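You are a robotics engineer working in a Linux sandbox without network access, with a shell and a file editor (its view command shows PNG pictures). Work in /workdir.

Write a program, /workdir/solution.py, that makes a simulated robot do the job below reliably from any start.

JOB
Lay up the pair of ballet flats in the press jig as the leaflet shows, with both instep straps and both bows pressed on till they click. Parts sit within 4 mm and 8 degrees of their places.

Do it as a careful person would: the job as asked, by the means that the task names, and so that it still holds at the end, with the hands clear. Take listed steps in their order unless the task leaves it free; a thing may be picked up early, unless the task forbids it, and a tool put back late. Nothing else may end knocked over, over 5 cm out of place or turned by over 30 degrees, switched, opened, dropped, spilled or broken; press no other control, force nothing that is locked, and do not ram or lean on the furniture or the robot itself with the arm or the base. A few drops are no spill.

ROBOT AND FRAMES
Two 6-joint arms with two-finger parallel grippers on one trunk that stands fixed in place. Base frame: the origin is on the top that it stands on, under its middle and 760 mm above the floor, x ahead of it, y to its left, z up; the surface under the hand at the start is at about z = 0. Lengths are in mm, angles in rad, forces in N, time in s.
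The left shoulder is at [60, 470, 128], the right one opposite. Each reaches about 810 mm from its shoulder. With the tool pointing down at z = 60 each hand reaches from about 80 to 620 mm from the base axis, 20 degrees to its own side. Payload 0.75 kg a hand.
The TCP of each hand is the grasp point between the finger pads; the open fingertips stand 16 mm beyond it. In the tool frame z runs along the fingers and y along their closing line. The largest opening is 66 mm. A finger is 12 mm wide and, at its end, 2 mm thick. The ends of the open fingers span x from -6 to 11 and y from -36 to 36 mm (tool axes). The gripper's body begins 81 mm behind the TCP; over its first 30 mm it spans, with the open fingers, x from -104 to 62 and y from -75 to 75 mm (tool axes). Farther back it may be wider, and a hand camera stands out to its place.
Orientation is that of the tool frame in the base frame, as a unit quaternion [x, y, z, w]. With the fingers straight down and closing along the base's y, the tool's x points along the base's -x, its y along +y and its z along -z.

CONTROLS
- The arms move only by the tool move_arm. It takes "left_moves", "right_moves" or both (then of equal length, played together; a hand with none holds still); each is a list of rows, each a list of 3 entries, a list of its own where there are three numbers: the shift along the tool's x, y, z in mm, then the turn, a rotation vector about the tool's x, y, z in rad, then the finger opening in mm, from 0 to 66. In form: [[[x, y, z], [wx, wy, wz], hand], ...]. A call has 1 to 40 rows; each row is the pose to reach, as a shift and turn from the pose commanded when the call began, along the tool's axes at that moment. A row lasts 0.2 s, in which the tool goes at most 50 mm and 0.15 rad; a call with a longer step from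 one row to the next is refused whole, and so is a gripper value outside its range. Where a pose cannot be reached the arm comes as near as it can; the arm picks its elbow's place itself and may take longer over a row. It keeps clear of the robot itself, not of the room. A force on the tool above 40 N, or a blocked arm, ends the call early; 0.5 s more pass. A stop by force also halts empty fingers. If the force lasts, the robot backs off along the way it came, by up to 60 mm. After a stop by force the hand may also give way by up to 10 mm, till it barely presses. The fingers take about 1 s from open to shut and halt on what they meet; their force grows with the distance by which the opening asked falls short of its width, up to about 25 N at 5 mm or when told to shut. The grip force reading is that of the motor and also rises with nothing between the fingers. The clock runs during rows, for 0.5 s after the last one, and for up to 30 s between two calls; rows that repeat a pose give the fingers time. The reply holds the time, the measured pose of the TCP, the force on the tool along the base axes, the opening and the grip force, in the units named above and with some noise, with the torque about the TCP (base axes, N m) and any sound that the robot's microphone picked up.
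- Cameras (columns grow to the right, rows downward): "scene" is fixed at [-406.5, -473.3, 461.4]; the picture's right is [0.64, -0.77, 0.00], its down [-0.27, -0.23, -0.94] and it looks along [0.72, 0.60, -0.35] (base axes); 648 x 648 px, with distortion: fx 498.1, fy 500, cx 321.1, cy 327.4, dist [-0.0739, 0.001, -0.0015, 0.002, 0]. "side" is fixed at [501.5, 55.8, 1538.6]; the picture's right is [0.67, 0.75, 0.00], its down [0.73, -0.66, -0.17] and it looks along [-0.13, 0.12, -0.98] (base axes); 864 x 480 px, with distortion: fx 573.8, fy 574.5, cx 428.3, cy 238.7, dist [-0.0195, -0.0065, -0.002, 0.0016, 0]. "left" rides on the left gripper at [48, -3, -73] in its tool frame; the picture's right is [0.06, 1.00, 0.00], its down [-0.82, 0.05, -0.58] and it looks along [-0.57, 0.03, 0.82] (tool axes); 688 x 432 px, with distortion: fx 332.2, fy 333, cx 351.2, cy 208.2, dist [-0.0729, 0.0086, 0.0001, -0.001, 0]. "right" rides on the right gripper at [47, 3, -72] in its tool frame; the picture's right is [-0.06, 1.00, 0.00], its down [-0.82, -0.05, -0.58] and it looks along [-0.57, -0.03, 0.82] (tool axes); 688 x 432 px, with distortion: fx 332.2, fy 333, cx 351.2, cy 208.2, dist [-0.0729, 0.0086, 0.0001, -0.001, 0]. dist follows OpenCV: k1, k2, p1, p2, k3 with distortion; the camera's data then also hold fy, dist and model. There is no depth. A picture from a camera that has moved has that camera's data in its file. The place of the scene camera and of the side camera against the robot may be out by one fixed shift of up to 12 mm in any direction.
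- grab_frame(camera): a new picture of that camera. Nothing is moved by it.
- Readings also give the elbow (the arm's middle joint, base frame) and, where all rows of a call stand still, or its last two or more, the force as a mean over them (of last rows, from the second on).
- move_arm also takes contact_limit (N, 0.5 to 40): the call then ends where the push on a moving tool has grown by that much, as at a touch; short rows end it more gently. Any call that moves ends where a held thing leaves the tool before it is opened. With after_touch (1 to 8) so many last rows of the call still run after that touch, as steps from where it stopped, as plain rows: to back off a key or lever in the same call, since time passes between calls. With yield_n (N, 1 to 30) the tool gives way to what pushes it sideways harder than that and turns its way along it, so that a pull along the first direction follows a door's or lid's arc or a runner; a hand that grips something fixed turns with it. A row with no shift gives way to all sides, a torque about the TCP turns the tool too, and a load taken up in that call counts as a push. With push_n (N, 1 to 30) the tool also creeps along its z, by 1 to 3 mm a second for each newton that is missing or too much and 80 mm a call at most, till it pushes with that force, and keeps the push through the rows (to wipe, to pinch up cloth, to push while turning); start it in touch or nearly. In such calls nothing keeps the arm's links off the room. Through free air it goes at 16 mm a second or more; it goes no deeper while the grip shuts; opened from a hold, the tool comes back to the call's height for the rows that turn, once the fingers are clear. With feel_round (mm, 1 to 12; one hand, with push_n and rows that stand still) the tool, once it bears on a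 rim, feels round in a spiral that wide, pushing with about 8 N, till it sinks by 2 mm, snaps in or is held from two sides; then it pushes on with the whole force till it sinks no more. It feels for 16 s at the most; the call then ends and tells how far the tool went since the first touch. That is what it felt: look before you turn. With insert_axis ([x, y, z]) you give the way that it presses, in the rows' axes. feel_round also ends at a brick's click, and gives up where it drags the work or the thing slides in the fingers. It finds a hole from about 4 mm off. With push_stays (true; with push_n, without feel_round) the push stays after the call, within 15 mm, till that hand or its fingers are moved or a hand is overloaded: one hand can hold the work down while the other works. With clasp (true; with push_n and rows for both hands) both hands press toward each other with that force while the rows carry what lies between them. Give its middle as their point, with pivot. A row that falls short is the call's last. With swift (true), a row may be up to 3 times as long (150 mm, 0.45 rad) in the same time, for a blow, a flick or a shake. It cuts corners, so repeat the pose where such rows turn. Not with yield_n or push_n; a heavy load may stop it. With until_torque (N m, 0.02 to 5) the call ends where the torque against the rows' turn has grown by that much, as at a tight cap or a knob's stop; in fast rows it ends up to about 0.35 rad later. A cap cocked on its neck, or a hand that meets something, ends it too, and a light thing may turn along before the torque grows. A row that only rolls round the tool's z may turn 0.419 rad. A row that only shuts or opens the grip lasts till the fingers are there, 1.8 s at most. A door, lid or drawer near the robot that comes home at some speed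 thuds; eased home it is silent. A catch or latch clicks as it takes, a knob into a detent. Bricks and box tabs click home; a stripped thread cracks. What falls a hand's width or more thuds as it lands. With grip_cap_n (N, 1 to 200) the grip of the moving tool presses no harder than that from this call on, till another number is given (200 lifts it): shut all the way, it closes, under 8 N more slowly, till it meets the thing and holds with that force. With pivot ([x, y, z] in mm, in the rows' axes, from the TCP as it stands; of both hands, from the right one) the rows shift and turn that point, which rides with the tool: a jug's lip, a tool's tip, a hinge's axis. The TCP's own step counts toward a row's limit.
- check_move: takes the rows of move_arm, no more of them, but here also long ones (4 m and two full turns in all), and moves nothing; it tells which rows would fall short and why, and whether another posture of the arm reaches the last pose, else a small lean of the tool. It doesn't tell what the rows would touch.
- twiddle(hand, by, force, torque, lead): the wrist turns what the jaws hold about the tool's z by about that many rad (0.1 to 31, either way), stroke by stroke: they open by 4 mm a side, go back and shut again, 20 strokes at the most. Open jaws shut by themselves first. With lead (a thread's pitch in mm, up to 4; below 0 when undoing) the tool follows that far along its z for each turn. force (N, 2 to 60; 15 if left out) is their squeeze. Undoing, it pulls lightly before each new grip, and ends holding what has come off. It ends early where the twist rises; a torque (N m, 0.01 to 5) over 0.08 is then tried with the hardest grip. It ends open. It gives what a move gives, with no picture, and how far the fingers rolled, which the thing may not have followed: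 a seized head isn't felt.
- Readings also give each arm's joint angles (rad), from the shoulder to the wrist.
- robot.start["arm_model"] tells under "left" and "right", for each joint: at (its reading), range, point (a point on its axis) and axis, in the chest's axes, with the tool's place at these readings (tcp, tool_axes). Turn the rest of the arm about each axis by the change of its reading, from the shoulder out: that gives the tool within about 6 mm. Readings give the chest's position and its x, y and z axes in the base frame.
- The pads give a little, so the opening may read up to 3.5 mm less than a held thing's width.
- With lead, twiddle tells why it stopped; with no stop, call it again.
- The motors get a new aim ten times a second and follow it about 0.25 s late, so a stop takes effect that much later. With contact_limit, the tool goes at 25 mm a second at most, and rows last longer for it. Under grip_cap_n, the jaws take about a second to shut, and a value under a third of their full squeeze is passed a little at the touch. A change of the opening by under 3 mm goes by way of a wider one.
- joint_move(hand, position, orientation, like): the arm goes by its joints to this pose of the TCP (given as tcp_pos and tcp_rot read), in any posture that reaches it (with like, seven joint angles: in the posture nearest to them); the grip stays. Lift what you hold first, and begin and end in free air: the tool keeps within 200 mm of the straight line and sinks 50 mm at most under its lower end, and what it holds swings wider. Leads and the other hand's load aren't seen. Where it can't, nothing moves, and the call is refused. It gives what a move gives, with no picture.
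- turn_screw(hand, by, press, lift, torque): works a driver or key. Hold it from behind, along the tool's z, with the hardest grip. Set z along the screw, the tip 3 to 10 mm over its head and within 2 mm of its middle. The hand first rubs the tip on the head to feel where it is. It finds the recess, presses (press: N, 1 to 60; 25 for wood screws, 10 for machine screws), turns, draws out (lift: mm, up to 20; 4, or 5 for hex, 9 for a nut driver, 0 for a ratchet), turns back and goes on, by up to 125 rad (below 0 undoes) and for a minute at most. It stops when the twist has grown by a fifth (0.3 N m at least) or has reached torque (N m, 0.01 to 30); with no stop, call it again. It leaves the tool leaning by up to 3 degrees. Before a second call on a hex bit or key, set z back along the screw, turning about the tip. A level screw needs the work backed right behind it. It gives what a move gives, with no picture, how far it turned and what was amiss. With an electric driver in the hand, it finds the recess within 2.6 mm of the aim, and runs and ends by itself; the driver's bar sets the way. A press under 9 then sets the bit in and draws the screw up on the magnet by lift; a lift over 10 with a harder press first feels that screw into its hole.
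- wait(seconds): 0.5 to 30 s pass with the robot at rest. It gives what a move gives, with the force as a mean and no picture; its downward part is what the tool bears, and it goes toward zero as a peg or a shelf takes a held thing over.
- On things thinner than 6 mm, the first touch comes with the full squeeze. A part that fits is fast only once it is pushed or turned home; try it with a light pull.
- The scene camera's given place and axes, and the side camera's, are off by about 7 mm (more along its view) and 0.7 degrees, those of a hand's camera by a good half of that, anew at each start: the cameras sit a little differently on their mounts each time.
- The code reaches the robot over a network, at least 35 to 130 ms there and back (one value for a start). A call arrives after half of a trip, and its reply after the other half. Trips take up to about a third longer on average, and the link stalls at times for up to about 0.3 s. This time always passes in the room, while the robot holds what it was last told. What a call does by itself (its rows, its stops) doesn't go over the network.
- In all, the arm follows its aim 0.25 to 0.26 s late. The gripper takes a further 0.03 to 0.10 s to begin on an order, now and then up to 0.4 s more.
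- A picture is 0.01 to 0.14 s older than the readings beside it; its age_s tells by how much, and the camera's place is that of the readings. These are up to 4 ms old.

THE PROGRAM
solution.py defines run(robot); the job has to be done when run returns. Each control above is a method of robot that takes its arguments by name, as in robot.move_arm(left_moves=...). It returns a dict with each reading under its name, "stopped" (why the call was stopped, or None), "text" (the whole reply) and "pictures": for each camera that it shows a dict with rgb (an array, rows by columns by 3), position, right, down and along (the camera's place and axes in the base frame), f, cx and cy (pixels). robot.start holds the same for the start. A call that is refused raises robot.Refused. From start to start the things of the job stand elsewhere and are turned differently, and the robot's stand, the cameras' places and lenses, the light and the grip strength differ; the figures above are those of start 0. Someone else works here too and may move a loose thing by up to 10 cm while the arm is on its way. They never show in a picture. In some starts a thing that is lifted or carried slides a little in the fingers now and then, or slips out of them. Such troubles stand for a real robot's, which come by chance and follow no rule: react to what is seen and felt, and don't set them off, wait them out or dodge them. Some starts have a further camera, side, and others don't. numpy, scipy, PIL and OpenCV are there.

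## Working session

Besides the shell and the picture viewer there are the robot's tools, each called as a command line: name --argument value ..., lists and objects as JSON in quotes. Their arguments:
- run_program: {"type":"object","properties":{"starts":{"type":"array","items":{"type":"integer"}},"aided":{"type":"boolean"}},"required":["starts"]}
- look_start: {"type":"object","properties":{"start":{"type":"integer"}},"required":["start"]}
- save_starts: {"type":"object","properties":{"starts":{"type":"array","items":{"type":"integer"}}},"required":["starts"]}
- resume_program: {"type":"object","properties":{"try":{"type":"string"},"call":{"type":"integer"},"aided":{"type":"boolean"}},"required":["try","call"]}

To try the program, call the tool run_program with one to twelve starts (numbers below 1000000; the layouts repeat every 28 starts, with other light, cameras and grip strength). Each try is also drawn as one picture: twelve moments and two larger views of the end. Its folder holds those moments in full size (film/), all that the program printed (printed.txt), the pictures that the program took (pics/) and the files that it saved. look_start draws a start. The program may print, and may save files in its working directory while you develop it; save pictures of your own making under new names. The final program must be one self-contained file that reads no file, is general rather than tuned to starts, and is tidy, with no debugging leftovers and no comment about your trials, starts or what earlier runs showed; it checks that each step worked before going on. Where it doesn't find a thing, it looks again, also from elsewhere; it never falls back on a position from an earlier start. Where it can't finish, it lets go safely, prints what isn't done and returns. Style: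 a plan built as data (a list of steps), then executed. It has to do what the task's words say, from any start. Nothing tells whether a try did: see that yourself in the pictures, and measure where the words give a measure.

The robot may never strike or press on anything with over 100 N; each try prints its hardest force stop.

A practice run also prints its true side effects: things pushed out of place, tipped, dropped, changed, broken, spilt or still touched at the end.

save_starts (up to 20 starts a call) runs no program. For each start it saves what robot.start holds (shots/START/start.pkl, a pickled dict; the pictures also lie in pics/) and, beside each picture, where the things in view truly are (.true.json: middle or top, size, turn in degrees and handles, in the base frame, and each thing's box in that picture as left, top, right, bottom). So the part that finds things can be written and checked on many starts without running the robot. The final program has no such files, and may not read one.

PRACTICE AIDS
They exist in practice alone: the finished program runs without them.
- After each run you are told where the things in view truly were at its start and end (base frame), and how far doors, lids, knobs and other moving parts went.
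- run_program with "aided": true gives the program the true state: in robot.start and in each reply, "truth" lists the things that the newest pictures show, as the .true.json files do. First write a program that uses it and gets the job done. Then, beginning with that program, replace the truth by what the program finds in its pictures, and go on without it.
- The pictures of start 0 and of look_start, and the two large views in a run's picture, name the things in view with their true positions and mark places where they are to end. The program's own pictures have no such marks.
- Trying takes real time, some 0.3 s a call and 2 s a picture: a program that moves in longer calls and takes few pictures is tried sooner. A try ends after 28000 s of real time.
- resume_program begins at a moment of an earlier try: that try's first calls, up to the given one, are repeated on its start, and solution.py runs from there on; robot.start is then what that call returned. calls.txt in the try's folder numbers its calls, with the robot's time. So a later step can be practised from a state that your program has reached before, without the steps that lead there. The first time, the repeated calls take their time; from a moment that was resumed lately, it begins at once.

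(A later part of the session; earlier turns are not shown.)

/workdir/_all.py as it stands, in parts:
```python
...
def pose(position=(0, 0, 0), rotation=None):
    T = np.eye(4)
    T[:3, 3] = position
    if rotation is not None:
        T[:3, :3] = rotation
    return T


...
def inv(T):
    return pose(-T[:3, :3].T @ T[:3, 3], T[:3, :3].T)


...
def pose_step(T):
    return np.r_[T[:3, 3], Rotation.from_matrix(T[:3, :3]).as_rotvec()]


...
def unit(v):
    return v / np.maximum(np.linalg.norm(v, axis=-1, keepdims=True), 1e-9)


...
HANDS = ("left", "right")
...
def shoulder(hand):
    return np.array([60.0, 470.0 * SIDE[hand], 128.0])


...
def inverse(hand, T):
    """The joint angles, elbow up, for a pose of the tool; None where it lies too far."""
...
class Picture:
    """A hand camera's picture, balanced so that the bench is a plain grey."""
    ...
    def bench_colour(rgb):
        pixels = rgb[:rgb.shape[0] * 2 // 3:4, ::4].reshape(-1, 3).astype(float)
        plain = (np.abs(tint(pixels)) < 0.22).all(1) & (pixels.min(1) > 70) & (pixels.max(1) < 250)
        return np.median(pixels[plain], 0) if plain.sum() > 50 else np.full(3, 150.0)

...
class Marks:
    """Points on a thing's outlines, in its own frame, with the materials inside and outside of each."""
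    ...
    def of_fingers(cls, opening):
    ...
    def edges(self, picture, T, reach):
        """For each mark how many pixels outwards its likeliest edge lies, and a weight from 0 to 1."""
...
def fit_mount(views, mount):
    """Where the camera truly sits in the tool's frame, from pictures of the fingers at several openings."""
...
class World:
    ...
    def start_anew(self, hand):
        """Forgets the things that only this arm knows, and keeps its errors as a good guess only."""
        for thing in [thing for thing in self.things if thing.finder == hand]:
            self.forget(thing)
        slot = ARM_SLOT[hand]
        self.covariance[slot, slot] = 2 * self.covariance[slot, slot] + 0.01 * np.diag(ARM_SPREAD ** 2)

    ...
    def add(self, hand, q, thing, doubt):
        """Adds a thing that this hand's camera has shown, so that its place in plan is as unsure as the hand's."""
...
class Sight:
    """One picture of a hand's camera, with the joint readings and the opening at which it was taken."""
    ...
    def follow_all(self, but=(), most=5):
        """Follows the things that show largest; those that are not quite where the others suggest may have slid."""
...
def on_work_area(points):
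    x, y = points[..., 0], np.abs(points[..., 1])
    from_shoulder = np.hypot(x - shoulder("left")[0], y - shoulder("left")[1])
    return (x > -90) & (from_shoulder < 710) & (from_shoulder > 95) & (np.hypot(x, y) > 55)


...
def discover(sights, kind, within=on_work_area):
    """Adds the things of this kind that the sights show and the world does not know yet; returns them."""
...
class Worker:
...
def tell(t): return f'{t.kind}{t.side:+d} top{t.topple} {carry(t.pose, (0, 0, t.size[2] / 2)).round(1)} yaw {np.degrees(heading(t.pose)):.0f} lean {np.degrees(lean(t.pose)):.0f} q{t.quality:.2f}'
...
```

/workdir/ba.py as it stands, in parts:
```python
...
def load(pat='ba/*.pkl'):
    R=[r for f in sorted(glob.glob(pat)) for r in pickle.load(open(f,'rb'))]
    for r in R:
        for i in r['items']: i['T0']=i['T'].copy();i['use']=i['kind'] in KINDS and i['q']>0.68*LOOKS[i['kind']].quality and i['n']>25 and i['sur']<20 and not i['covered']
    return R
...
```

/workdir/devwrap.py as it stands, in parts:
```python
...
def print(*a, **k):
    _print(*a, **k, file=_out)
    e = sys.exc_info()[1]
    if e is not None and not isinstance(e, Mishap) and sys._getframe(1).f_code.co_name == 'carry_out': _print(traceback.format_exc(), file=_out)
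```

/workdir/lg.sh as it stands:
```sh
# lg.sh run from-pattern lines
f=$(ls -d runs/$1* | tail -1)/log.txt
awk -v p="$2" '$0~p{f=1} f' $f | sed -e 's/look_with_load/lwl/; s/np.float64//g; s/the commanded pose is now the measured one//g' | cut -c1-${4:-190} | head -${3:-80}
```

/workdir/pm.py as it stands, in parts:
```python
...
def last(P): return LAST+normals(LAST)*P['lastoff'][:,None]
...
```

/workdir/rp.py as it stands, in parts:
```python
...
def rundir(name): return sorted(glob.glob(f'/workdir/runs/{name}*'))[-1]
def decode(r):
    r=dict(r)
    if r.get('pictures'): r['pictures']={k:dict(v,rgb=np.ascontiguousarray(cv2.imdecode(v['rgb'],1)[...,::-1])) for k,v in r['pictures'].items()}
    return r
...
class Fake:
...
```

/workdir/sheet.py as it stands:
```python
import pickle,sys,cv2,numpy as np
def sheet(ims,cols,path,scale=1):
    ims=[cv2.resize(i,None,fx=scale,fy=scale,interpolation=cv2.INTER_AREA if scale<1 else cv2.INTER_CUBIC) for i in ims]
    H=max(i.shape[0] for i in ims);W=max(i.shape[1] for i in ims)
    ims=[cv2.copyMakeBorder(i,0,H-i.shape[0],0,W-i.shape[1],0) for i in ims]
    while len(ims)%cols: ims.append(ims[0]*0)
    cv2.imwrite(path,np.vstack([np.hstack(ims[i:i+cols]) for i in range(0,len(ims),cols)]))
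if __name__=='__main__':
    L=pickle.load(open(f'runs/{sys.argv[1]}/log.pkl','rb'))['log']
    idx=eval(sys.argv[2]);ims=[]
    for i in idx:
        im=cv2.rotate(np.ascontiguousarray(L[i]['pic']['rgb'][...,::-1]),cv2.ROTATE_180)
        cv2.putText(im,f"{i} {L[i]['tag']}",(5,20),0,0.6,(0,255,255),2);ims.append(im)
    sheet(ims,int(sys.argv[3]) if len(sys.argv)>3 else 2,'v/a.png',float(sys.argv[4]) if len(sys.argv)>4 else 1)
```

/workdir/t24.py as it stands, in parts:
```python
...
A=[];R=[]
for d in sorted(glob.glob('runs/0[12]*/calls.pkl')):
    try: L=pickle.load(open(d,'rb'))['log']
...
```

```bash
cd /workdir && ./lg.sh 027_start94 "STOCK" 130 200 | grep -v "approach off" | cut -c1-260 | head -120; cat ov.py raw.py
```

```text
STOCK insole(280,-302)q0.97 upper(307,214)q0.79 upper(121,89)q0.67 sole(266,-169)q0.84 jig(308,43)q0.77 insole(254,392)q0.00 tray(285,-339)q0.00 upper(259,209)q0.00 sole(218,311)q0.80 leaflet(480,40)q
STEP locate:jig 0 call 69 real 249 cpu 51
STEP locate:leaflet 0 call 69 real 249 cpu 51
STEP heel 1 call 69 real 249 cpu 51
   pic21 c74 search<search jig:0.21/162/6/6 upper:0.33/250/16/16 tray:0.01/17/0/0 insole:0.01/43/0/0 shank:0.08/22/0/0
   pic22 c78 search<search sole:0.12/135/10/10 jig:0.23/214/6/6 tray:0.38/113/2/2 insole:0.13/155/5/5 cushion:0.05/33/0/0
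     strays 1 heel+1 top() [419.1 -59.8   5.6] yaw 117 lean 14 q0.69; heel+1 top(-48, 0) [411.5 -56.3   9.9] yaw 92 lean 7 q0.67; heel+1 top(0, 48) [405.6 -48.   19.8] yaw 64 lean 14 q0.64; heel+1 top
   pic23 c81 search<search jig:0.13/207/0/0 sole:0.12/58/5/5 bow:0.00/34/0/0
   pic24 c85 look_closely<looks_round 
   pic25 c88 look_closely<looks_round upper:0.77/82/1/1 upper:0.39/27/8/8
     strays 3 heel+1 top(0, 48) [ 412.1 -105.6   24.1] yaw -158 lean 21 q0.29; heel+1 top(48, 0) [411.2 -99.1  24.8] yaw 91 lean 25 q0.28; heel+1 top(-48, 0) [ 412.  -103.8   20.7] yaw -33 lean 18 q0.
   pic26 c91 look_closely<looks_round sole:0.85/60/1/1
   pic27 c95 search<search heel:0.07/52/0/0
   pic28 c98 search<search 
   pic29 c101 search<search 
   pic30 c104 search<search 
   pic31 c107 search<search 
   pic32 c110 search<search 
   pic33 c113 search<search 
   pic34 c116 search<search 
   pic35 c119 search<search strap:0.24/81/3/3
   pic36 c122 search<search strap:0.05/75/0/0 bow:0.08/64/19/19 heel:0.07/31/2/2
     strays 1 heel+1 top() [450.5 335.9   1.4] yaw -115 lean 4 q0.94; heel+1 top(48, 0) [443.  334.8  11.8] yaw -121 lean 33 q0.69; heel+1 top(0, -48) [432.4 336.4  26.1] yaw -114 lean 26 q0.54; heel+
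   pic37 c125 search<search upper:0.17/294/3/3 upper:0.39/228/5/5 insole:0.21/39/1/1 sole:0.23/52/1/1 heel:0.07/60/1/1
   pic38 c128 look_closely<looks_round heel:0.08/127/1/1
   pic39 c131 look_closely<looks_round heel:0.08/128/11/11
     strays 3 heel+1 top() [458.2 321.7  -7.8] yaw -111 lean 9 q0.40; heel+1 top(0, 48) [437.1 333.6  -0.3] yaw -112 lean 13 q0.33; heel+1 top() [452.6 306.6  -7.9] yaw -110 lean 10 q0.32; heel+1 top(
   pic40 c134 look_closely<looks_round jig:0.23/172/2/2 upper:0.10/119/0/0 heel:0.12/129/5/5 upper:0.07/51/9/9 sole:0.07/60/1/1
   pic41 c137 look_closely<looks_round heel:0.10/117/1/1
   pic42 c140 look_closely<looks_round heel:0.10/111/11/11
     strays 3 heel+1 top() [454.4 323.5   0.9] yaw -107 lean 12 q0.39; heel+1 top(0, -48) [434.  326.4  26. ] yaw -109 lean 25 q0.36; heel+1 top() [452.5 306.4  -5.7] yaw -110 lean 8 q0.35; heel+1 top
   pic43 c143 look_closely<looks_round jig:0.20/175/0/0 upper:0.12/139/0/0 heel:0.13/130/5/5 upper:0.10/64/13/13 sole:0.05/80/0/0
     strays 1 heel+1 top() [460.5 348.3   3.7] yaw -112 lean 2 q1.00; heel+1 top(48, 0) [470.3 352.2  -8.1] yaw -113 lean 44 q0.86; heel+1 top(-48, 0) [447.3 343.3  11.2] yaw -77 lean 31 q0.75; heel+1
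   pic44 c146 search<search jig:0.20/217/1/1 upper:0.29/189/6/6 sole:0.17/133/4/4 tray:0.42/88/1/1 upper:0.20/134/10/10
   pic45 c149 look_closely<looks_round heel:0.09/125/1/1
   pic46 c152 look_closely<looks_round heel:0.07/158/8/8
     strays 3 heel+1 top() [460.2 321.1  -5.4] yaw -117 lean 20 q0.40; heel+1 top() [455.  306.9  -2. ] yaw -110 lean 9 q0.40; heel+1 top(0, 48) [437.2 325.6  17.1] yaw -18 lean 9 q0.38; heel+1 top(0,
   pic47 c155 look_closely<looks_round jig:0.21/169/1/1 upper:0.11/129/4/4 heel:0.26/118/7/7 upper:0.00/0/10/10 sole:0.13/63/2/2
   pic48 c158 search<search upper:0.15/221/1/1 upper:0.17/182/4/4 jig:0.21/109/3/3 tray:0.28/44/0/0 insole:0.11/76/8/8
   pic49 c162 search<search upper:0.76/56/0/0 sole:0.85/58/2/2 sole:0.85/44/1/1 insole:0.42/52/3/3
   pic50 c166 search<search jig:0.76/283/1/1 upper:0.69/264/2/2 upper:0.30/116/6/6 sole:0.87/109/4/4 upper:0.78/132/2/2
     strays 1 heel+1 top() [ 414.3 -121.4    4.6] yaw 92 lean 1 q0.99; heel+1 top(-48, 0) [ 410.1 -121.3   14. ] yaw 92 lean 9 q0.79; heel+1 top(0, 48) [ 402.6 -121.    21.7] yaw 1 lean 33 q0.73; heel
   pic51 c169 search<search jig:0.75/259/1/1 upper:0.80/106/1/1 upper:0.58/29/9/9 upper:0.77/226/8/31 insole:0.45/64/7/7
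   pic52 c172 look_closely<looks_round sole:0.92/59/1/1
   pic53 c175 look_closely<looks_round 
     strays 3 heel+1 top() [ 415.  -121.2    3.7] yaw 91 lean 0 q0.92; heel+1 top() [ 415.2 -120.8    3.7] yaw 91 lean 0 q0.92; heel+1 top() [ 415.2 -120.7    3.6] yaw 91 lean 0 q0.91; heel+1 top(48, 
   pic54 c178 look_closely<looks_round jig:0.86/217/2/2
   SEARCH heel 34 views cpu 40: heel+1 top() [ 414.9 -121.5    3.7] yaw 91 lean 0 q0.91 TRUE [433.0, -112.0, 7.0] 93.0 tilt 0
     hold right cost 3.7 [7.0, 0.0, 1.8, 5.5, 0.0, 45.6, 12.0] lean 26
   pic55 c181 pick<pick upper:0.83/118/0/0 upper:0.78/16/0/0 insole:0.76/97/12/24 sole:0.00/0/0/0 heel:0.97/32/0/0 heel:0.96/152/0/0
   pic56 c185 pick<pick upper:0.70/100/0/0 upper:0.00/0/0/0 insole:0.88/84/0/0 sole:0.00/0/0/0 heel:0.92/34/0/0 heel:0.93/206/1/1
     c186 open 58 -> 57.8 moved [-1.1 -0.2 -2. ] F1
     c190 r lower  tip [ 413.7 -113.     5.5] off [-0.9  0.4  0.7] dq [ 0 -1 -1  3  5 -3] F3 w57.8
     c191 r lower  tip [ 413.1 -112.8    4.3] off [-1.5  0.6  0.2] dq [ 1 -1  2  6  3 -3] F4 w57.8
     c192 open 0 -> 44.5 moved [ 0.4 -0.8 -0.5] F4
     c194 r rise   tip [ 412.2 -113.    44.8] off [-1.4  0.6  1. ] dq [  2  -4   4   3   0 -10] F-5 w44.5
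   pic57 c198 lwl<bring_near jig:0.87/269/2/2 upper:0.30/67/1/1 upper:0.86/184/3/3 sole:0.85/28/0/0 heel*:0.99/166/1/1
   pic58 c202 lwl<line_up jig:0.88/266/1/1 heel*:0.94/175/1/1
     c206 r lower  tip [242.   97.5  19.1] off [0.3 0.5 1.1] dq [ 0  1 -5  0  3 -1] F2 w44.5
   pic59 c208 lwl<put jig:0.85/262/1/1 heel*:0.96/176/1/1
     c209 open 56 -> 55.5 moved [-0.  -0.5 -1.8] F5
     c211 r rise   tip [241.5  96.8  53.4] off [-0.4 -0.3  1.5] dq [  0 -11  17   0 -10   3] F-4 w55.2
     c212 open 66 -> 65.5 moved [ 0.8  1.5 10.4] F-1
   pic60 c215 look_closely<looks_round jig:0.82/368/1/1 upper:0.78/157/1/1 upper:0.33/60/0/0 upper:0.77/64/2/2 heel:0.99/54/1/1 heel:0.73/131/3/3
   pic61 c218 look_closely<looks_round jig:0.87/243/3/3 sole:0.91/71/3/3 upper:0.16/81/0/0 upper:0.81/175/3/3 upper:0.85/133/1/1 heel:0.89/94/0/0
   sits heel True 2 0.9 0.5 TRUE [248.0, 102.0, 17.0] 0.0 tilt 0
   TRUE heel [248.0, 102.0, 17.0] yaw -90.0 tilt 0 [10.0, 24.0] est [235.3  96.7   9.9] -1.7 0.8
STEP heel -1 call 218 real 510 cpu 93
     hold left cost 2.7 [7.0, 0.0, 1.8, 5.5, 0.0, 45.6, 12.0] lean 26
   pic62 c222 pick<pick jig:0.21/131/7/7 sole:0.25/80/1/1 tray:0.25/28/0/0 insole:0.00/0/13/13 upper:0.03/41/0/0 heel:0.83/122/8/44
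   pic63 c226 pick<pick jig:0.12/64/2/2 sole:0.30/49/0/0 tray:0.21/16/1/1 insole:0.25/78/0/0 cushion:0.00/0/0/0 heel:0.68/137/22/252
     c227 open 58 -> 57.9 moved [-0.4  0.2 -1.2] F2
     c231 l lower  tip [470.7 309.4   1.6] off [1.1 0.3 1.1] dq [-2 -1 -1  3  0  4] F3 w57.9
     c232 l lower  tip [470.  309.5  -0.2] off [0.4 0.4 0.5] dq [-2  0  0  3  1  2] F3 w57.9
     c233 open 0 -> 0.0 moved [ 0.9  3.3 -0.1] F3
     c234 open 58 -> 57.1 moved [-1.  -2.3 -1.3] F2
lay right heel: the fingers shut to 0 mm on the heel
     c236 l rise   tip [470.6 310.8  33.1] off [-0.1  0.6 -0.2] dq [ 0  2 -3 -3  4 -6] F-5 w57.1
     c237 open 66 -> 66.0 moved [0.3 0.3 0.5] F-6
     hold left cost 7.9 [7.0, 0.0, 5.1, 5.5, 0.0, 45.6, 12.0] lean 10
   pic64 c240 pick<pick jig:0.23/124/3/3 sole:0.05/97/2/2 tray:0.17/32/0/0 insole:0.25/92/4/4 upper:0.02/49/1/1 heel:0.76/151/3/18
   LOST heel [464. 303.  -4.]
lay right heel: the heel is not where it was
   pic65 c244 pick<pick jig:0.32/136/3/3 sole:0.03/84/2/2 tray:0.13/27/0/0 insole:0.16/97/0/0 upper:0.55/40/9/9 heel:0.26/175/11/90
     c246 l rise   tip [462.4 296.2  52.5] off [0.3 0.1 1.1] dq [ 1 -1 -3 -3  3 -6] F-5 w66.0
     strays 1 heel+1 top(0, 48) [464.3 324.6  -3.8] yaw -116 lean 23 q0.88; heel+1 top(0, -48) [462.4 328.9   7.7] yaw -108 lean 24 q0.86; heel+1 top() [463.2 327.3  -4.3] yaw -112 lean 10 q0.86; heel
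   pic66 c249 search<search strap:0.02/46/6/6
   pic67 c252 look_closely<looks_round 
   pic68 c255 look_closely<looks_round 
     strays 3 heel+1 top() [442.5 320.8  -5.7] yaw -109 lean 9 q0.48; heel+1 top() [458.2 304.  -12.8] yaw -109 lean 14 q0.37; heel+1 top(-48, 0) [443.4 328.5  21.7] yaw -107 lean 15 q0.29; heel+1 top
   pic69 c259 look_closely<looks_round jig:0.22/150/2/2 upper:0.07/96/0/0 upper:0.10/26/0/0 heel:0.19/62/3/3 sole:0.06/61/2/2
   pic70 c262 look_closely<looks_round 
   pic71 c265 look_closely<looks_round 
     strays 3 heel+1 top() [468.4 316.2 -15.6] yaw -109 lean 4 q0.42; heel+1 top() [458.8 300.9  -9.7] yaw -109 lean 13 q0.38; heel+1 top(-48, 0) [444.4 331.4  20.4] yaw -107 lean 13 q0.31; heel+1 top
   pic72 c268 look_closely<looks_round jig:0.19/160/2/2 upper:0.03/94/3/3 sole:0.02/73/1/1 upper:0.03/21/0/0 heel:0.30/23/6/6
   pic73 c272 search<search 
     strays 1 heel+1 top() [464.3 327.7  -7.1] yaw -106 lean 11 q0.76; heel+1 top(-48, 0) [456.5 331.5  17.1] yaw -113 lean 27 q0.64; heel+1 top(0, 48) [460.5 333.5  17.9] yaw -111 lean 22 q0.62; heel
   pic74 c275 search<search strap:0.10/117/20/20 bow:0.12/85/3/3
     strays 1 heel+1 top() [461.7 330.5  -7.4] yaw -110 lean 3 q0.98; heel+1 top(48, 0) [450.2 330.    7.4] yaw -102 lean 18 q0.79; heel+1 top(-48, 0) [447.1 333.2  18.5] yaw -109 lean 33 q0.71; heel+
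   pic75 c278 search<search upper:0.13/160/0/0 upper:0.14/52/3/3 strap:0.06/129/2/2 bow:0.08/78/9/9
     strays 1 heel+1 top() [456.8 326.1   0.3] yaw -110 lean 7 q0.81; heel+1 top(0, 48) [449.8 316.6  19.5] yaw -109 lean 20 q0.71; heel+1 top(0, -48) [446.8 315.2  22.6] yaw -105 lean 22 q0.71; heel+
   pic76 c281 search<search 
   pic77 c285 search<search sole:0.88/53/1/1 jig:0.83/66/0/0 sole:0.91/26/0/0
   pic78 c289 search<search upper:0.68/241/6/6 jig:0.66/222/3/3 sole:0.90/109/2/2 insole:0.91/139/9/9 upper:0.31/71/3/3
     strays 1 heel+1 top() [471.5 299.4   6.3] yaw -115 lean 1 q0.99; heel+1 top(0, 48) [465.  276.4  17.7] yaw 65 lean 10 q0.95; heel+1 top(48, 0) [465.1 275.4  18. ] yaw 158 lean 12 q0.68; heel+1 to
   pic79 c292 search<search jig:0.84/276/1/1 upper:0.71/195/5/5 upper:0.79/83/0/0 upper:0.33/35/1/1 insole:0.99/44/0/0
   pic80 c296 look_closely<looks_round bow:0.10/67/1/1
   pic81 c299 look_closely<looks_round 
     strays 3 heel+1 top() [451.5 332.9  -6.9] yaw -108 lean 7 q0.46; heel+1 top() [436.5 328.8  -5.4] yaw -108 lean 20 q0.39; heel+1 top(0, 48) [458.7 324.5   4.7] yaw 64 lean 10 q0.34; heel+1 top(-4
   pic82 c303 look_closely<looks_round sole:0.01/44/0/0 bow:0.00/59/0/0 strap:0.00/93/1/1 insole:0.11/74/3/3
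   pic83 c306 look_closely<looks_round bow:0.08/82/1/1 strap:0.07/40/1/1
   pic84 c309 look_closely<looks_round 
     strays 3 heel+1 top(0, 48) [457.1 316.7  23.4] yaw -111 lean 16 q0.35; heel+1 top(48, 0) [459.4 316.1  11.5] yaw 159 lean 7 q0.33; heel+1 top() [465.4 312.8 -11.5] yaw 158 lean 14 q0.30; heel+1 t
   pic85 c312 look_closely<looks_round sole:0.03/58/1/1 bow:0.00/55/0/0 strap:0.00/89/3/3
   pic86 c316 search<search 
   pic87 c319 search<search 
   pic88 c322 search<search 
   pic89 c325 search<search 
   pic90 c328 search<search 
   pic91 c331 search<search 
import sys,cv2,glob
from sheet import sheet
run=glob.glob('runs/'+sys.argv[1]+'*')[-1];idx=eval(sys.argv[2]);cols=int(sys.argv[3]) if len(sys.argv)>3 else 2;sc=float(sys.argv[4]) if len(sys.argv)>4 else 1
crop=eval(sys.argv[5]) if len(sys.argv)>5 else None
ims=[cv2.imread(f'{run}/o{i:03d}.jpg') for i in idx];ims=[i for i in ims if i is not None]
if crop: ims=[i[crop[1]:crop[3],crop[0]:crop[2]] for i in ims]
sheet(ims,cols,'v/a.png',sc)
# raw.py run "[(pic,(x0,y0,x1,y1)),...]" cols k
import sys,pickle,glob,cv2,numpy as np
from sheet import sheet
def pics(run):
    C=pickle.load(open(sorted(glob.glob('runs/'+run+'*'))[-1]+'/calls.pkl','rb'));out={};n=0
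    for e in C['log']:
        if e and e[0]=='grab_frame' and not isinstance(e[2],str): n+=1;out[n]=list(e[2]['pictures'].values())[0]['rgb']
    return out
if __name__=='__main__':
    ims=[];cache={}
    for run,n,b in eval(sys.argv[1]):
        if run not in cache: cache[run]=pics(run)
        im=cv2.imdecode(cache[run][n],1)[::-1,::-1]
        if b: im=im[b[1]:b[3],b[0]:b[2]]
        k=float(sys.argv[3])/im.shape[1]
        im=cv2.resize(((im/255.)**.65*255).astype(np.uint8),None,fx=k,fy=k,interpolation=cv2.INTER_CUBIC);cv2.putText(im,f'{run[-2:]}:{n}',(5,20),0,.6,(0,255,255),2);ims.append(im)
    H=max(i.shape[0] for i in ims);ims=[np.pad(i,((0,H-i.shape[0]),(0,0),(0,0))) for i in ims]
    sheet(ims,int(sys.argv[2]),'v/a.png',1)
```

```bash
cd /workdir && grep STOCK runs/027_start94/log.txt | cut -c1-900; python3 raw.py "[('027_start94',n,None) for n in range(1,11)]" 4 480; cat rp.py
```

```text
STOCK insole(280,-302)q0.97 upper(307,214)q0.79 upper(121,89)q0.67 sole(266,-169)q0.84 jig(308,43)q0.77 insole(254,392)q0.00 tray(285,-339)q0.00 upper(259,209)q0.00 sole(218,311)q0.80 leaflet(480,40)q0.72 heel(469,302)q0.99 strap(314,-491)q0.92 strap(476,542)q0.90 bow(439,-374)q0.77 bow(445,459)q0.75 cushion(298,-382)q0.97 gel(360,-381)q0.97 shank(226,-382)q0.93
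# offline replay of a dev run
import glob,pickle,sys,time,os,builtins
_src=''.join(open(f).read() for f in sorted(glob.glob('/workdir/src/*.py')))
_dev=open('/workdir/devwrap.py').read().split('_print = print')[0]
open('/workdir/_all.py','w').write(_src+'\n'+_dev)
exec(compile(_src+'\n'+_dev,'/workdir/_all.py','exec'))
from sheet import sheet
DRAW=False;VERBOSE=False
def rundir(name): return sorted(glob.glob(f'/workdir/runs/{name}*'))[-1]
def decode(r):
    r=dict(r)
    if r.get('pictures'): r['pictures']={k:dict(v,rgb=np.ascontiguousarray(cv2.imdecode(v['rgb'],1)[...,::-1])) for k,v in r['pictures'].items()}
    return r
class Done(BaseException): pass
class Fake:
    class Refused(Exception): pass
    def __init__(s,C,n=0): s.start=C['start'];s.log=C['log'];s.i=n
    def __getattr__(s,name):
        if name.startswith('__'): raise AttributeError(name)
        def call(**kw):
            if s.i>=len(s.log): raise Done
            if s.log[s.i][0]!=name:
                if name=='grab_frame':
                    while s.log[s.i][0]!=name: s.i+=1
                else: return s.last
            nm,k,r=s.log[s.i];s.i+=1
            if isinstance(r,str): raise s.Refused(r)
            if name!='grab_frame': s.last=r
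            return decode(r)
        return call
def state(name,step):
    d=rundir(name);C=pickle.load(open(d+'/calls.pkl','rb'));S=pickle.load(open(d+'/snaps.pkl','rb'))
    f=Fake(C);spy=Spy(f);w=Worker(spy);restore(w,S[step]);f.i=spy.n;return w,C
def sights_of(w,C,calls=None):
    """all pictures of a run as sights: {picture number: (sight, call index, truth)}"""
    out={};n=0;last=C['start']
    for i,e in enumerate(C['log']):
        if e is None: continue
        nm,kw,r=e
        if isinstance(r,str): continue
        if nm=='grab_frame':
            n+=1
            if calls is None or n in calls:
                h=kw['camera'];S=Sight(w.world,h,inverse(h,pose(last[h+'_tcp_pos'],Rotation.from_quat(last[h+'_tcp_rot']).as_matrix())),Picture(decode(r)['pictures'][h],w.casts[h]),last[h+'_gripper_width'],w.dice);S.truth=r.get('truth');S.call=i+1;out[n]=S
        else: last=r
    return out
def zoom(S,things,box,k=4,wire=False,rot=True):
    x0,y0,x1,y1=box;W,H=S.picture.size
    im=np.clip(S.picture.rgb[...,::-1],0,255).astype(np.uint8)[::-1,::-1][y0:y1,x0:x1]
    im=cv2.resize(((im/255.)**.7*255).astype(np.uint8),None,fx=k,fy=k,interpolation=cv2.INTER_CUBIC)
    def px(p): return ((np.array([W-1,H-1])-S.picture.pixels(p)-[x0,y0])+.5)*k-.5
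    for t in things:
        T=S.expected(t)
        m=Marks.in_sight(S.picture,t.meshes,T,S.others(t),most=600)
        for u in px(carry(T,m.points)): cv2.circle(im,(int(u[0]*8),int(u[1]*8)),9,(0,255,0),-1,cv2.LINE_AA,3)
    return im
```

View /workdir/v/a.png

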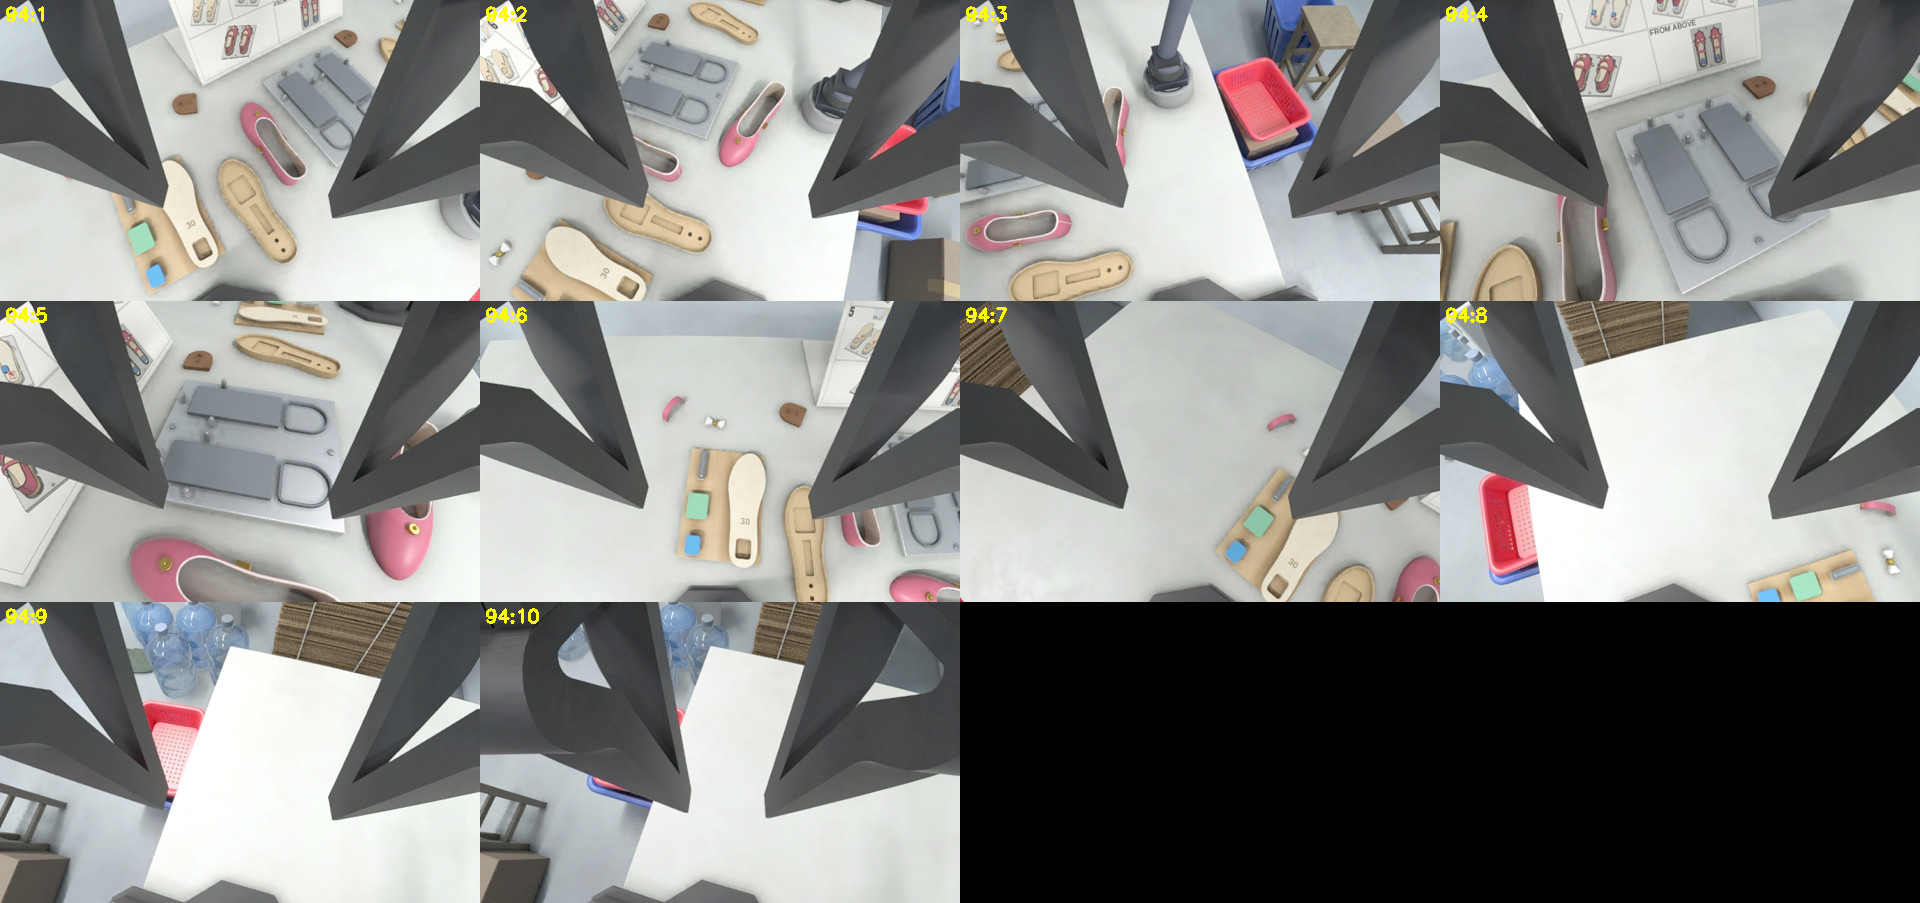

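```bash
cd /workdir && cat > sv.py <<'EOF'
# offline survey replay helpers
from rp import *
def survey_sights(name, seed=1):
    d=rundir(name);C=pickle.load(open(d+'/calls.pkl','rb'))
    w=Worker(Fake(C)); w.dice=np.random.default_rng(seed); last=C['start']; shots={h:[] for h in HANDS}; truth=None
    for e in C['log']:
        nm,kw,r=e
        if isinstance(r,str): continue
        if nm=='grab_frame':
            h=kw['camera']
            shots[h].append((decode(r)['pictures'][h],inverse(h,pose(last[h+'_tcp_pos'],Rotation.from_quat(last[h+'_tcp_rot']).as_matrix())),last[h+'_gripper_width']))
            if sum(map(len,shots.values()))==20: break
        else: last=r
    sights=[]
    for h in HANDS:
        s=shots[h]
        w.casts[h]=cast=np.median([unit(Picture.bench_colour(d['rgb'])) for d,_,_ in s],0)
        w.world.mounts[h]=fit_mount([(Picture(d,cast),Marks.of_fingers(o)) for d,_,o in (s[5],s[-1])],w.arms[h].given_mount)
        sights+=[Sight(w.world,h,q,Picture(d,cast),o,w.dice) for d,q,o in s[:-1]]
    return w,sights,C
def stock(w): return ' '.join(f'{t.kind}({t.pose[0,3]:.0f},{t.pose[1,3]:.0f})q{t.quality:.2f}' for t in w.world.things)
EOF
cat > t29.py <<'EOF'
from sv import *
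import sv,rp
w,sights,C=survey_sights('027_start94')
for h in HANDS: print(h,'mount',pose_step(inv(w.arms[h].given_mount)@w.world.mounts[h]))
world=w.world;hand='left';ss=[s for s in sights if s.hand==hand]
near=lambda p: on_work_area(p)&(np.linalg.norm(p[:,:2]-shoulder(hand)[:2],axis=1)<760)
for k,s in enumerate(ss):
    s.follow_all()
    print(k+1,'fits',' '.join(f"{t.kind}:{f.quality:.2f}/{f.count}/{f.surprise:.0f}" for t,f in s.fits.items()))
    for kind in ('insole','upper','sole'):
        for t in discover([s],kind,near): t.finder=hand;print('    new',tell(t))
    print('    err',(world.errors[hand][:6]*1000).round(),world.errors[hand][6:9].round(1))
world.start_anew(hand)
for kind in ('insole','upper','sole','jig'):
    for t in discover(ss,kind,near): t.finder=hand;print('    new',tell(t))
print('    err',(world.errors[hand][:6]*1000).round(),world.errors[hand][6:9].round(1))
EOF
python3 t29.py
```

```text
left mount [-10.95 -12.04   9.25  -0.16   0.17   0.01]
right mount [-0.11  0.42  0.2  -0.   -0.01  0.  ]
1 fits 
    new insole+1 top() [303.3 425.6  16.2] yaw -1 lean 0 q0.00
    new sole+1 top() [263.3 342.2   6.6] yaw 3 lean 0 q0.00
    err [0. 0. 0. 0. 0. 0.] [0. 0. 0.]
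2 fits sole:0.21/139/5 insole:0.29/58/8
    new upper-1 top() [147.   37.3  22.8] yaw 75 lean 0 q0.00
    err [0. 0. 0. 0. 0. 0.] [0. 0. 0.]
3 fits upper:0.18/141/3
    new sole+1 top() [197.8 293.8   6.6] yaw 2 lean 0 q0.00
    err [0. 0. 0. 0. 0. 0.] [0. 0. 0.]
4 fits sole:0.77/40/13 insole:0.40/27/3
    err [ -0.   7.   8.  89.  23. -57.] [-0. -0. -3.]
5 fits upper:0.11/82/1
    err [ -0.   7.   8.  89.  23. -57.] [-0. -0. -3.]
6 fits insole:0.31/200/2 sole:0.25/62/6 sole:0.29/17/4
    new insole+1 top() [314.8 426.3  16.2] yaw -3 lean 0 q0.86
    err [ -0.  14.  11. 101.  50. -35.] [-0.   0.  -3.4]
7 fits insole:0.15/136/5 insole:0.27/61/17
    new upper+1 top() [330.4 264.4  22.7] yaw -5 lean 0 q0.73
    err [  0.  15.  10. 117.  60. -36.] [-0.  -0.  -2.5]
8 fits 
    err [  0.  15.  10. 117.  60. -36.] [-0.  -0.  -2.5]
9 fits 
    err [  0.  15.  10. 117.  60. -36.] [-0.  -0.  -2.5]
    new insole+1 top() [277.6 414.1  16.2] yaw -6 lean 0 q0.00
    new upper+1 top() [303.6 215.8  22.8] yaw -8 lean 0 q0.00
    new sole+1 top() [234.2 330.5   6.5] yaw 3 lean 0 q0.76
    err [-53.  20.  -3. 120. 122. -59.] [ 6.5  5.7 -0.4]
```

```bash
cd /workdir && ls runs | wc -l; ls runs/*/calls.pkl | wc -l; cat > t30.py <<'EOF'
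from sv import *
def finger_shots(name):
    C=pickle.load(open(name+'/calls.pkl','rb'));last=C['start']; shots={h:[] for h in HANDS}
    for e in C['log']:
        if e is None: return None
        nm,kw,r=e
        if isinstance(r,str): continue
        if nm=='grab_frame':
            h=kw['camera'];shots[h].append((decode(r)['pictures'][h],last[h+'_gripper_width']))
            if sum(map(len,shots.values()))==20: break
        else: last=r
    if any(len(s)!=10 for s in shots.values()): return None
    w=Worker(Fake(C))
    return {h:(shots[h],w.arms[h].given_mount) for h in HANDS}
def mq(views,mount):
    T=inv(mount);out=[]
    for p,m in views:
        o,wt=m.edges(p,T,3);out.append(np.mean(np.minimum(wt/0.4,1)*np.exp(-0.5*(o/1.0)**2)))
    return np.array(out)
if __name__=='__main__':
  seen=set()
  for d in sorted(glob.glob('runs/0[12]*'))[::-1]:
    st=d.split('start')[1]
    if st in seen or not os.path.exists(d+'/calls.pkl'): continue
    F=finger_shots(d)
    if F is None: continue
    seen.add(st)
    o=d[5:]
    for h,(s,g) in F.items():
        cast=np.median([unit(Picture.bench_colour(x['rgb'])) for x,_ in s],0)
        v=[(Picture(x,cast),Marks.of_fingers(o_)) for x,o_ in (s[5],s[-1])]
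        m=fit_mount(v,g);st_=pose_step(inv(g)@m)
        o+=f'  {st_[:3].round(1)} {(st_[3:]*1000).round()} q{mq(v,m)}'
    print(o)
EOF
python3 t30.py 2>&1 | tail -70
```

```text
104
81
027_start87  [ 1.3  0.6 -0.5] [ 0.  3. -5.] q[0.98 0.93]  [1.7 1.5 3. ] [-6. -6.  4.] q[0.96 0.98]
027_start86  [-3.6 -2.2 -0.5] [ -3.   7. -10.] q[0.98 0.88]  [-0.8  2.1 -3.6] [  5.  -3. -10.] q[0.96 0.95]
025_start92  [-2.2 -1.9 -2.7] [-7.  5.  4.] q[0.99 0.85]  [ 1.2  0.2 -8.5] [-1. -4. -1.] q[0.94 0.98]
025_start88  [-0.5 -3.5 -9.1] [-7.  3.  6.] q[0.99 0.9 ]  [-0.9  2.9 -5.3] [-3.  2.  6.] q[0.98 0.99]
025_start85  [-1.4  4.9  2.6] [-0.  6.  4.] q[0.94 0.89]  [1.4 0.3 0.2] [-4. -2.  1.] q[0.92 0.98]
025_start84  [-3.2  0.  -2.8] [-10.  -2.   2.] q[0.96 0.87]  [-3.3  4.4 -0.9] [7. 4. 1.] q[0.95 0.96]
024_start83  [ 0.5 -0.7  0.1] [-9.  5. -1.] q[0.99 0.93]  [-0.9 -1.6  8.6] [  0. -10.  -4.] q[0.95 0.96]
024_start82  [-0.6 -0.6 -2.4] [-5.  7. -1.] q[0.99 0.89]  [0.1 4.5 7.6] [-1. -3.  2.] q[0.93 0.98]
024_start81  [ 1.  -0.4  2.5] [-4.  3. -6.] q[0.98 0.88]  [1.6 1.6 6.1] [-4.  2.  1.] q[0.96 0.98]
024_start80  [2.7 2.4 0. ] [-0.  3.  4.] q[0.99 0.87]  [ 1.9 -1.3  2. ] [-5. -4.  4.] q[0.94 0.87]
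024_start79  [  2.2  -2.  -10.5] [-5. -0. -5.] q[0.99 0.97]  [-0.6  0.3  0.4] [-8.  5.  3.] q[0.97 0.98]
024_start78  [ 1.9 -1.2 -1.7] [-11.   6.   3.] q[0.99 0.86]  [-1.5  1.7 -2.7] [-10.  -8.   3.] q[0.9  0.95]
024_start77  [ 0.4 -1.9  4.4] [-1.  6. -1.] q[0.98 0.92]  [-2.8  0.6 -2.4] [-15.  -4.   3.] q[0.89 0.99]
024_start76  [ 2.5  0.8 -0.3] [-9.  2. -6.] q[0.97 0.77]  [-2.9  3.   5.2] [-3. -5. -1.] q[0.93 0.99]
024_start75  [ 0.1 -2.3 -3.1] [-6.  1.  3.] q[0.98 0.95]  [ 9.1  0.9 -3.6] [ 0. -7.  1.] q[0.92 0.93]
024_start74  [ 3.4 -2.7 -3.2] [-3.  7. -1.] q[0.99 0.93]  [-2.7  6.2 -2.2] [-7.  4.  0.] q[0.95 0.97]
023_start73  [-3.3  0.3 -9.6] [-5.  6.  5.] q[0.99 0.96]  [ 2.  -3.1  0.5] [-1. -0.  6.] q[0.98 0.97]
023_start72  [4.5 5.5 0.9] [-9.  2.  3.] q[0.98 0.95]  [-0.2 -1.1 -3. ] [-9. -0.  2.] q[0.98 0.99]
023_start71  [-4.1  0.9 -1.6] [-0. -1. -2.] q[0.99 0.97]  [ 4.5 -0.4 -6. ] [-4.  2.  4.] q[0.93 0.96]
023_start70  [ 2.5 -0.7  4.5] [-10.   6.  -5.] q[0.98 0.89]  [-2.5 -2.1 -1. ] [-4.  2.  5.] q[0.97 0.98]
023_start68  [-0.9 -2.5 -1.2] [-16.   9.   1.] q[0.99 0.86]  [-0.2 -0.5 -1.6] [-5. -9.  2.] q[0.88 0.89]
023_start67  [-1.   2.9 -3.5] [-8. -4.  8.] q[0.99 0.78]  [ 1.5 -0.3  3.4] [-1. -2. -1.] q[0.93 0.96]
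023_start66  [2.  0.2 2.6] [-8.  2.  3.] q[0.98 0.89]  [ 4.3 -3.8 -3.4] [  0.   0. -11.] q[0.94 0.95]
023_start65  [ 3.4 -1.1  0. ] [-2.  8.  6.] q[0.99 0.85]  [ 2.3 -1.9 -7.3] [-6. -7. -7.] q[0.95 0.95]
023_start64  [-0.3 -1.2 -2.8] [-2.  7. -3.] q[0.98 0.8 ]  [-4.7  1.2  3.6] [ 5. -1.  6.] q[0.94 0.96]
022_start63  [3.7 1.2 5.9] [-4.  7. -0.] q[0.99 0.93]  [ 0.7  0.8 -0.4] [-6. -7.  1.] q[0.97 0.98]
022_start62  [2.  0.5 4.8] [-3.  7.  3.] q[0.98 0.87]  [-0.3 -1.3  4.4] [-2. -4.  3.] q[0.98 0.97]
022_start61  [-2.5 -2.   1.5] [-2.  6.  1.] q[0.99 0.96]  [-4.1  1.6  9.4] [-6. -4. -3.] q[0.93 0.97]
022_start60  [  1.5   2.  -13.5] [-5. 10.  1.] q[0.99 0.76]  [3.3 4.9 3.3] [  2.  -4. -11.] q[0.95 0.95]
022_start59  [-0.1  2.9 -4.7] [-3.  9.  3.] q[0.98 0.93]  [ 0.4  0.9 -4.8] [ 4. -6. 10.] q[0.95 0.95]
022_start58  [-1.7  4.2  0.5] [-8. 10.  2.] q[0.98 0.86]  [-0.4  1.7  2.6] [-6. -0. -4.] q[0.98 0.97]
022_start57  [  0.8   0.6 -11.5] [-2. 14. -6.] q[0.98 0.81]  [2.8 2.6 5.9] [-0. -3.  2.] q[0.88 0.94]
022_start56  [-0.4  4.4 -1.6] [-7.  6. -5.] q[0.97 0.97]  [4.1 0.5 8.3] [-2. -6. -5.] q[0.89 0.95]
022_start55  [-0.1 -1.4 -1.1] [-5.  7. -1.] q[0.99 0.86]  [-3.6 -1.6  0.9] [-5.  1. 12.] q[0.98 0.97]
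022_start54  [-1.1  3.  -5.9] [-7.  9.  9.] q[0.98 0.94]  [-2.1 -4.2 -7.8] [-10.   3.   3.] q[0.98 0.96]
020_start53  [ 1.4  2.9 -4.9] [2. 5. 7.] q[0.98 0.9 ]  [-2.1 -2.7 -5.3] [-6. -1. -1.] q[0.98 0.95]
020_start52  [  2.3   0.7 -12.2] [ 0.  6. -3.] q[0.99 0.9 ]  [1.4 0.4 5.4] [-1. -2. -3.] q[0.95 0.94]
020_start51  [ 1.5 -1.8  2.9] [-9.  1.  2.] q[0.98 0.9 ]  [-3.4  0.3  2.7] [-11.   0.   5.] q[0.98 0.98]
020_start50  [ 7.  -0.   1.5] [-8. -3. -5.] q[0.99 0.91]  [-2.9 -3.7  0.4] [ 1. -3.  2.] q[0.97 0.94]
020_start49  [ 4.3  3.2 -3.3] [-4.  2. -3.] q[0.97 0.74]  [-1.8  2.6  9. ] [ 1. -4. -5.] q[0.92 0.97]
020_start48  [-3.5  2.2  1.8] [-8. 10. -5.] q[0.98 0.86]  [  0.4  -3.4 -10.1] [  4. -11.  -9.] q[0.93 0.87]
020_start47  [ 1.  -0.6 -2.7] [-2.  2.  0.] q[0.94 0.92]  [2.1 5.3 3.7] [ -2.  -0. -13.] q[0.92 0.97]
020_start46  [-1.3  0.1 -1.5] [-4. 12.  3.] q[0.99 0.91]  [-3.2 -2.2  1.3] [-8. -3. -5.] q[0.96 0.99]
014_start45  [ 2.6 -2.6  2.9] [-4.  1. -2.] q[0.98 0.91]  [ 2.3 -1.2  3.4] [-9. -6. -2.] q[0.97 0.98]
014_start44  [-5.6  3.1 -4.8] [ 1. 11. -2.] q[0.99 0.9 ]  [1.8 1.8 5.7] [-3. -5.  3.] q[0.94 0.95]
014_start43  [ 1.3  3.3 -7.5] [-4. 14. -6.] q[0.99 0.87]  [-2.2  1.2 -0.1] [-2. -0. 10.] q[0.9  0.96]
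014_start42  [-1.3  5.4 -6.2] [-4.  5. -1.] q[0.99 0.97]  [ 1.2 -0.1 -0. ] [-6.  5.  4.] q[0.96 0.97]
014_start41  [ 0.2  3.4 -3.6] [-8.  0. 11.] q[0.99 0.9 ]  [ 0.8  0.9 -3.2] [-1. -2.  2.] q[0.96 0.95]
014_start40  [-0.6  1.2  7.4] [ 5. -2. -1.] q[0.97 0.81]  [-2.6 -0.7 -3.1] [ 8. -3.  2.] q[0.95 0.98]
014_start39  [ 1.6 -1.  -3.7] [-10.   3.   3.] q[0.99 0.89]  [-1.9  0.9 -6. ] [-6. -6. -4.] q[0.93 0.99]
014_start38  [ 2.  -1.1 11.8] [-1.  7. -4.] q[0.94 0.85]  [5.8 2.2 6.6] [-4. -1.  2.] q[0.92 0.95]
013_start32  [-0.5  4.5  1.6] [-2.  2. -0.] q[0.99 0.92]  [-0.1  1.2 -6.1] [-6. -8.  5.] q[0.98 0.98]
013_start31  [-0.9 -5.5  4.6] [-8.  4. -7.] q[0.93 0.79]  [ 3.5 -1.2  0.2] [-5.  1. -1.] q[0.96 0.99]
013_start30  [ 1.5 -0.8 -2.1] [-4. -1. -0.] q[0.99 0.9 ]  [5.  0.7 3.4] [ -2. -12.   4.] q[0.96 0.95]
013_start29  [ 0.6  3.3 -9.4] [-0.  6. -0.] q[0.97 0.87]  [-2.3  1.5  6.6] [ 2. -8.  4.] q[0.9  0.97]
012_start35  [-1.1  1.4  5. ] [-2.  5. -8.] q[0.98 0.77]  [ 4.9 -2.7 -0.7] [-2.  3.  6.] q[0.97 0.91]
011_start37  [-0.1  4.6 -3.7] [-3. 10. -4.] q[0.98 0.88]  [ 2.  -1.7 -2.2] [-2. -1. 10.] q[0.96 0.98]
011_start34  [-0.9  3.8  6.5] [-5.  5. -4.] q[0.98 0.93]  [ 3.7 -2.1  4.6] [-6. -8.  3.] q[0.96 0.95]
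Traceback (most recent call last):
  File "/workdir/t30.py", line 25, in <module>
    F=finger_shots(d)
  File "/workdir/t30.py", line 13, in finger_shots
    w=Worker(Fake(C))
  File "/workdir/_all.py", line 1826, in __init__
    self.arms = {hand: Arm(robot, self.world, hand) for hand in HANDS}
                       ~~~^^^^^^^^^^^^^^^^^^^^^^^^^
  File "/workdir/_all.py", line 1444, in __init__
    self.given_mount = inv(self.reading) @ given_pose(robot.start["pictures"][hand])
                                                      ~~~~~~~~~~~^^^^^^^^^^^^
KeyError: 'pictures'
```

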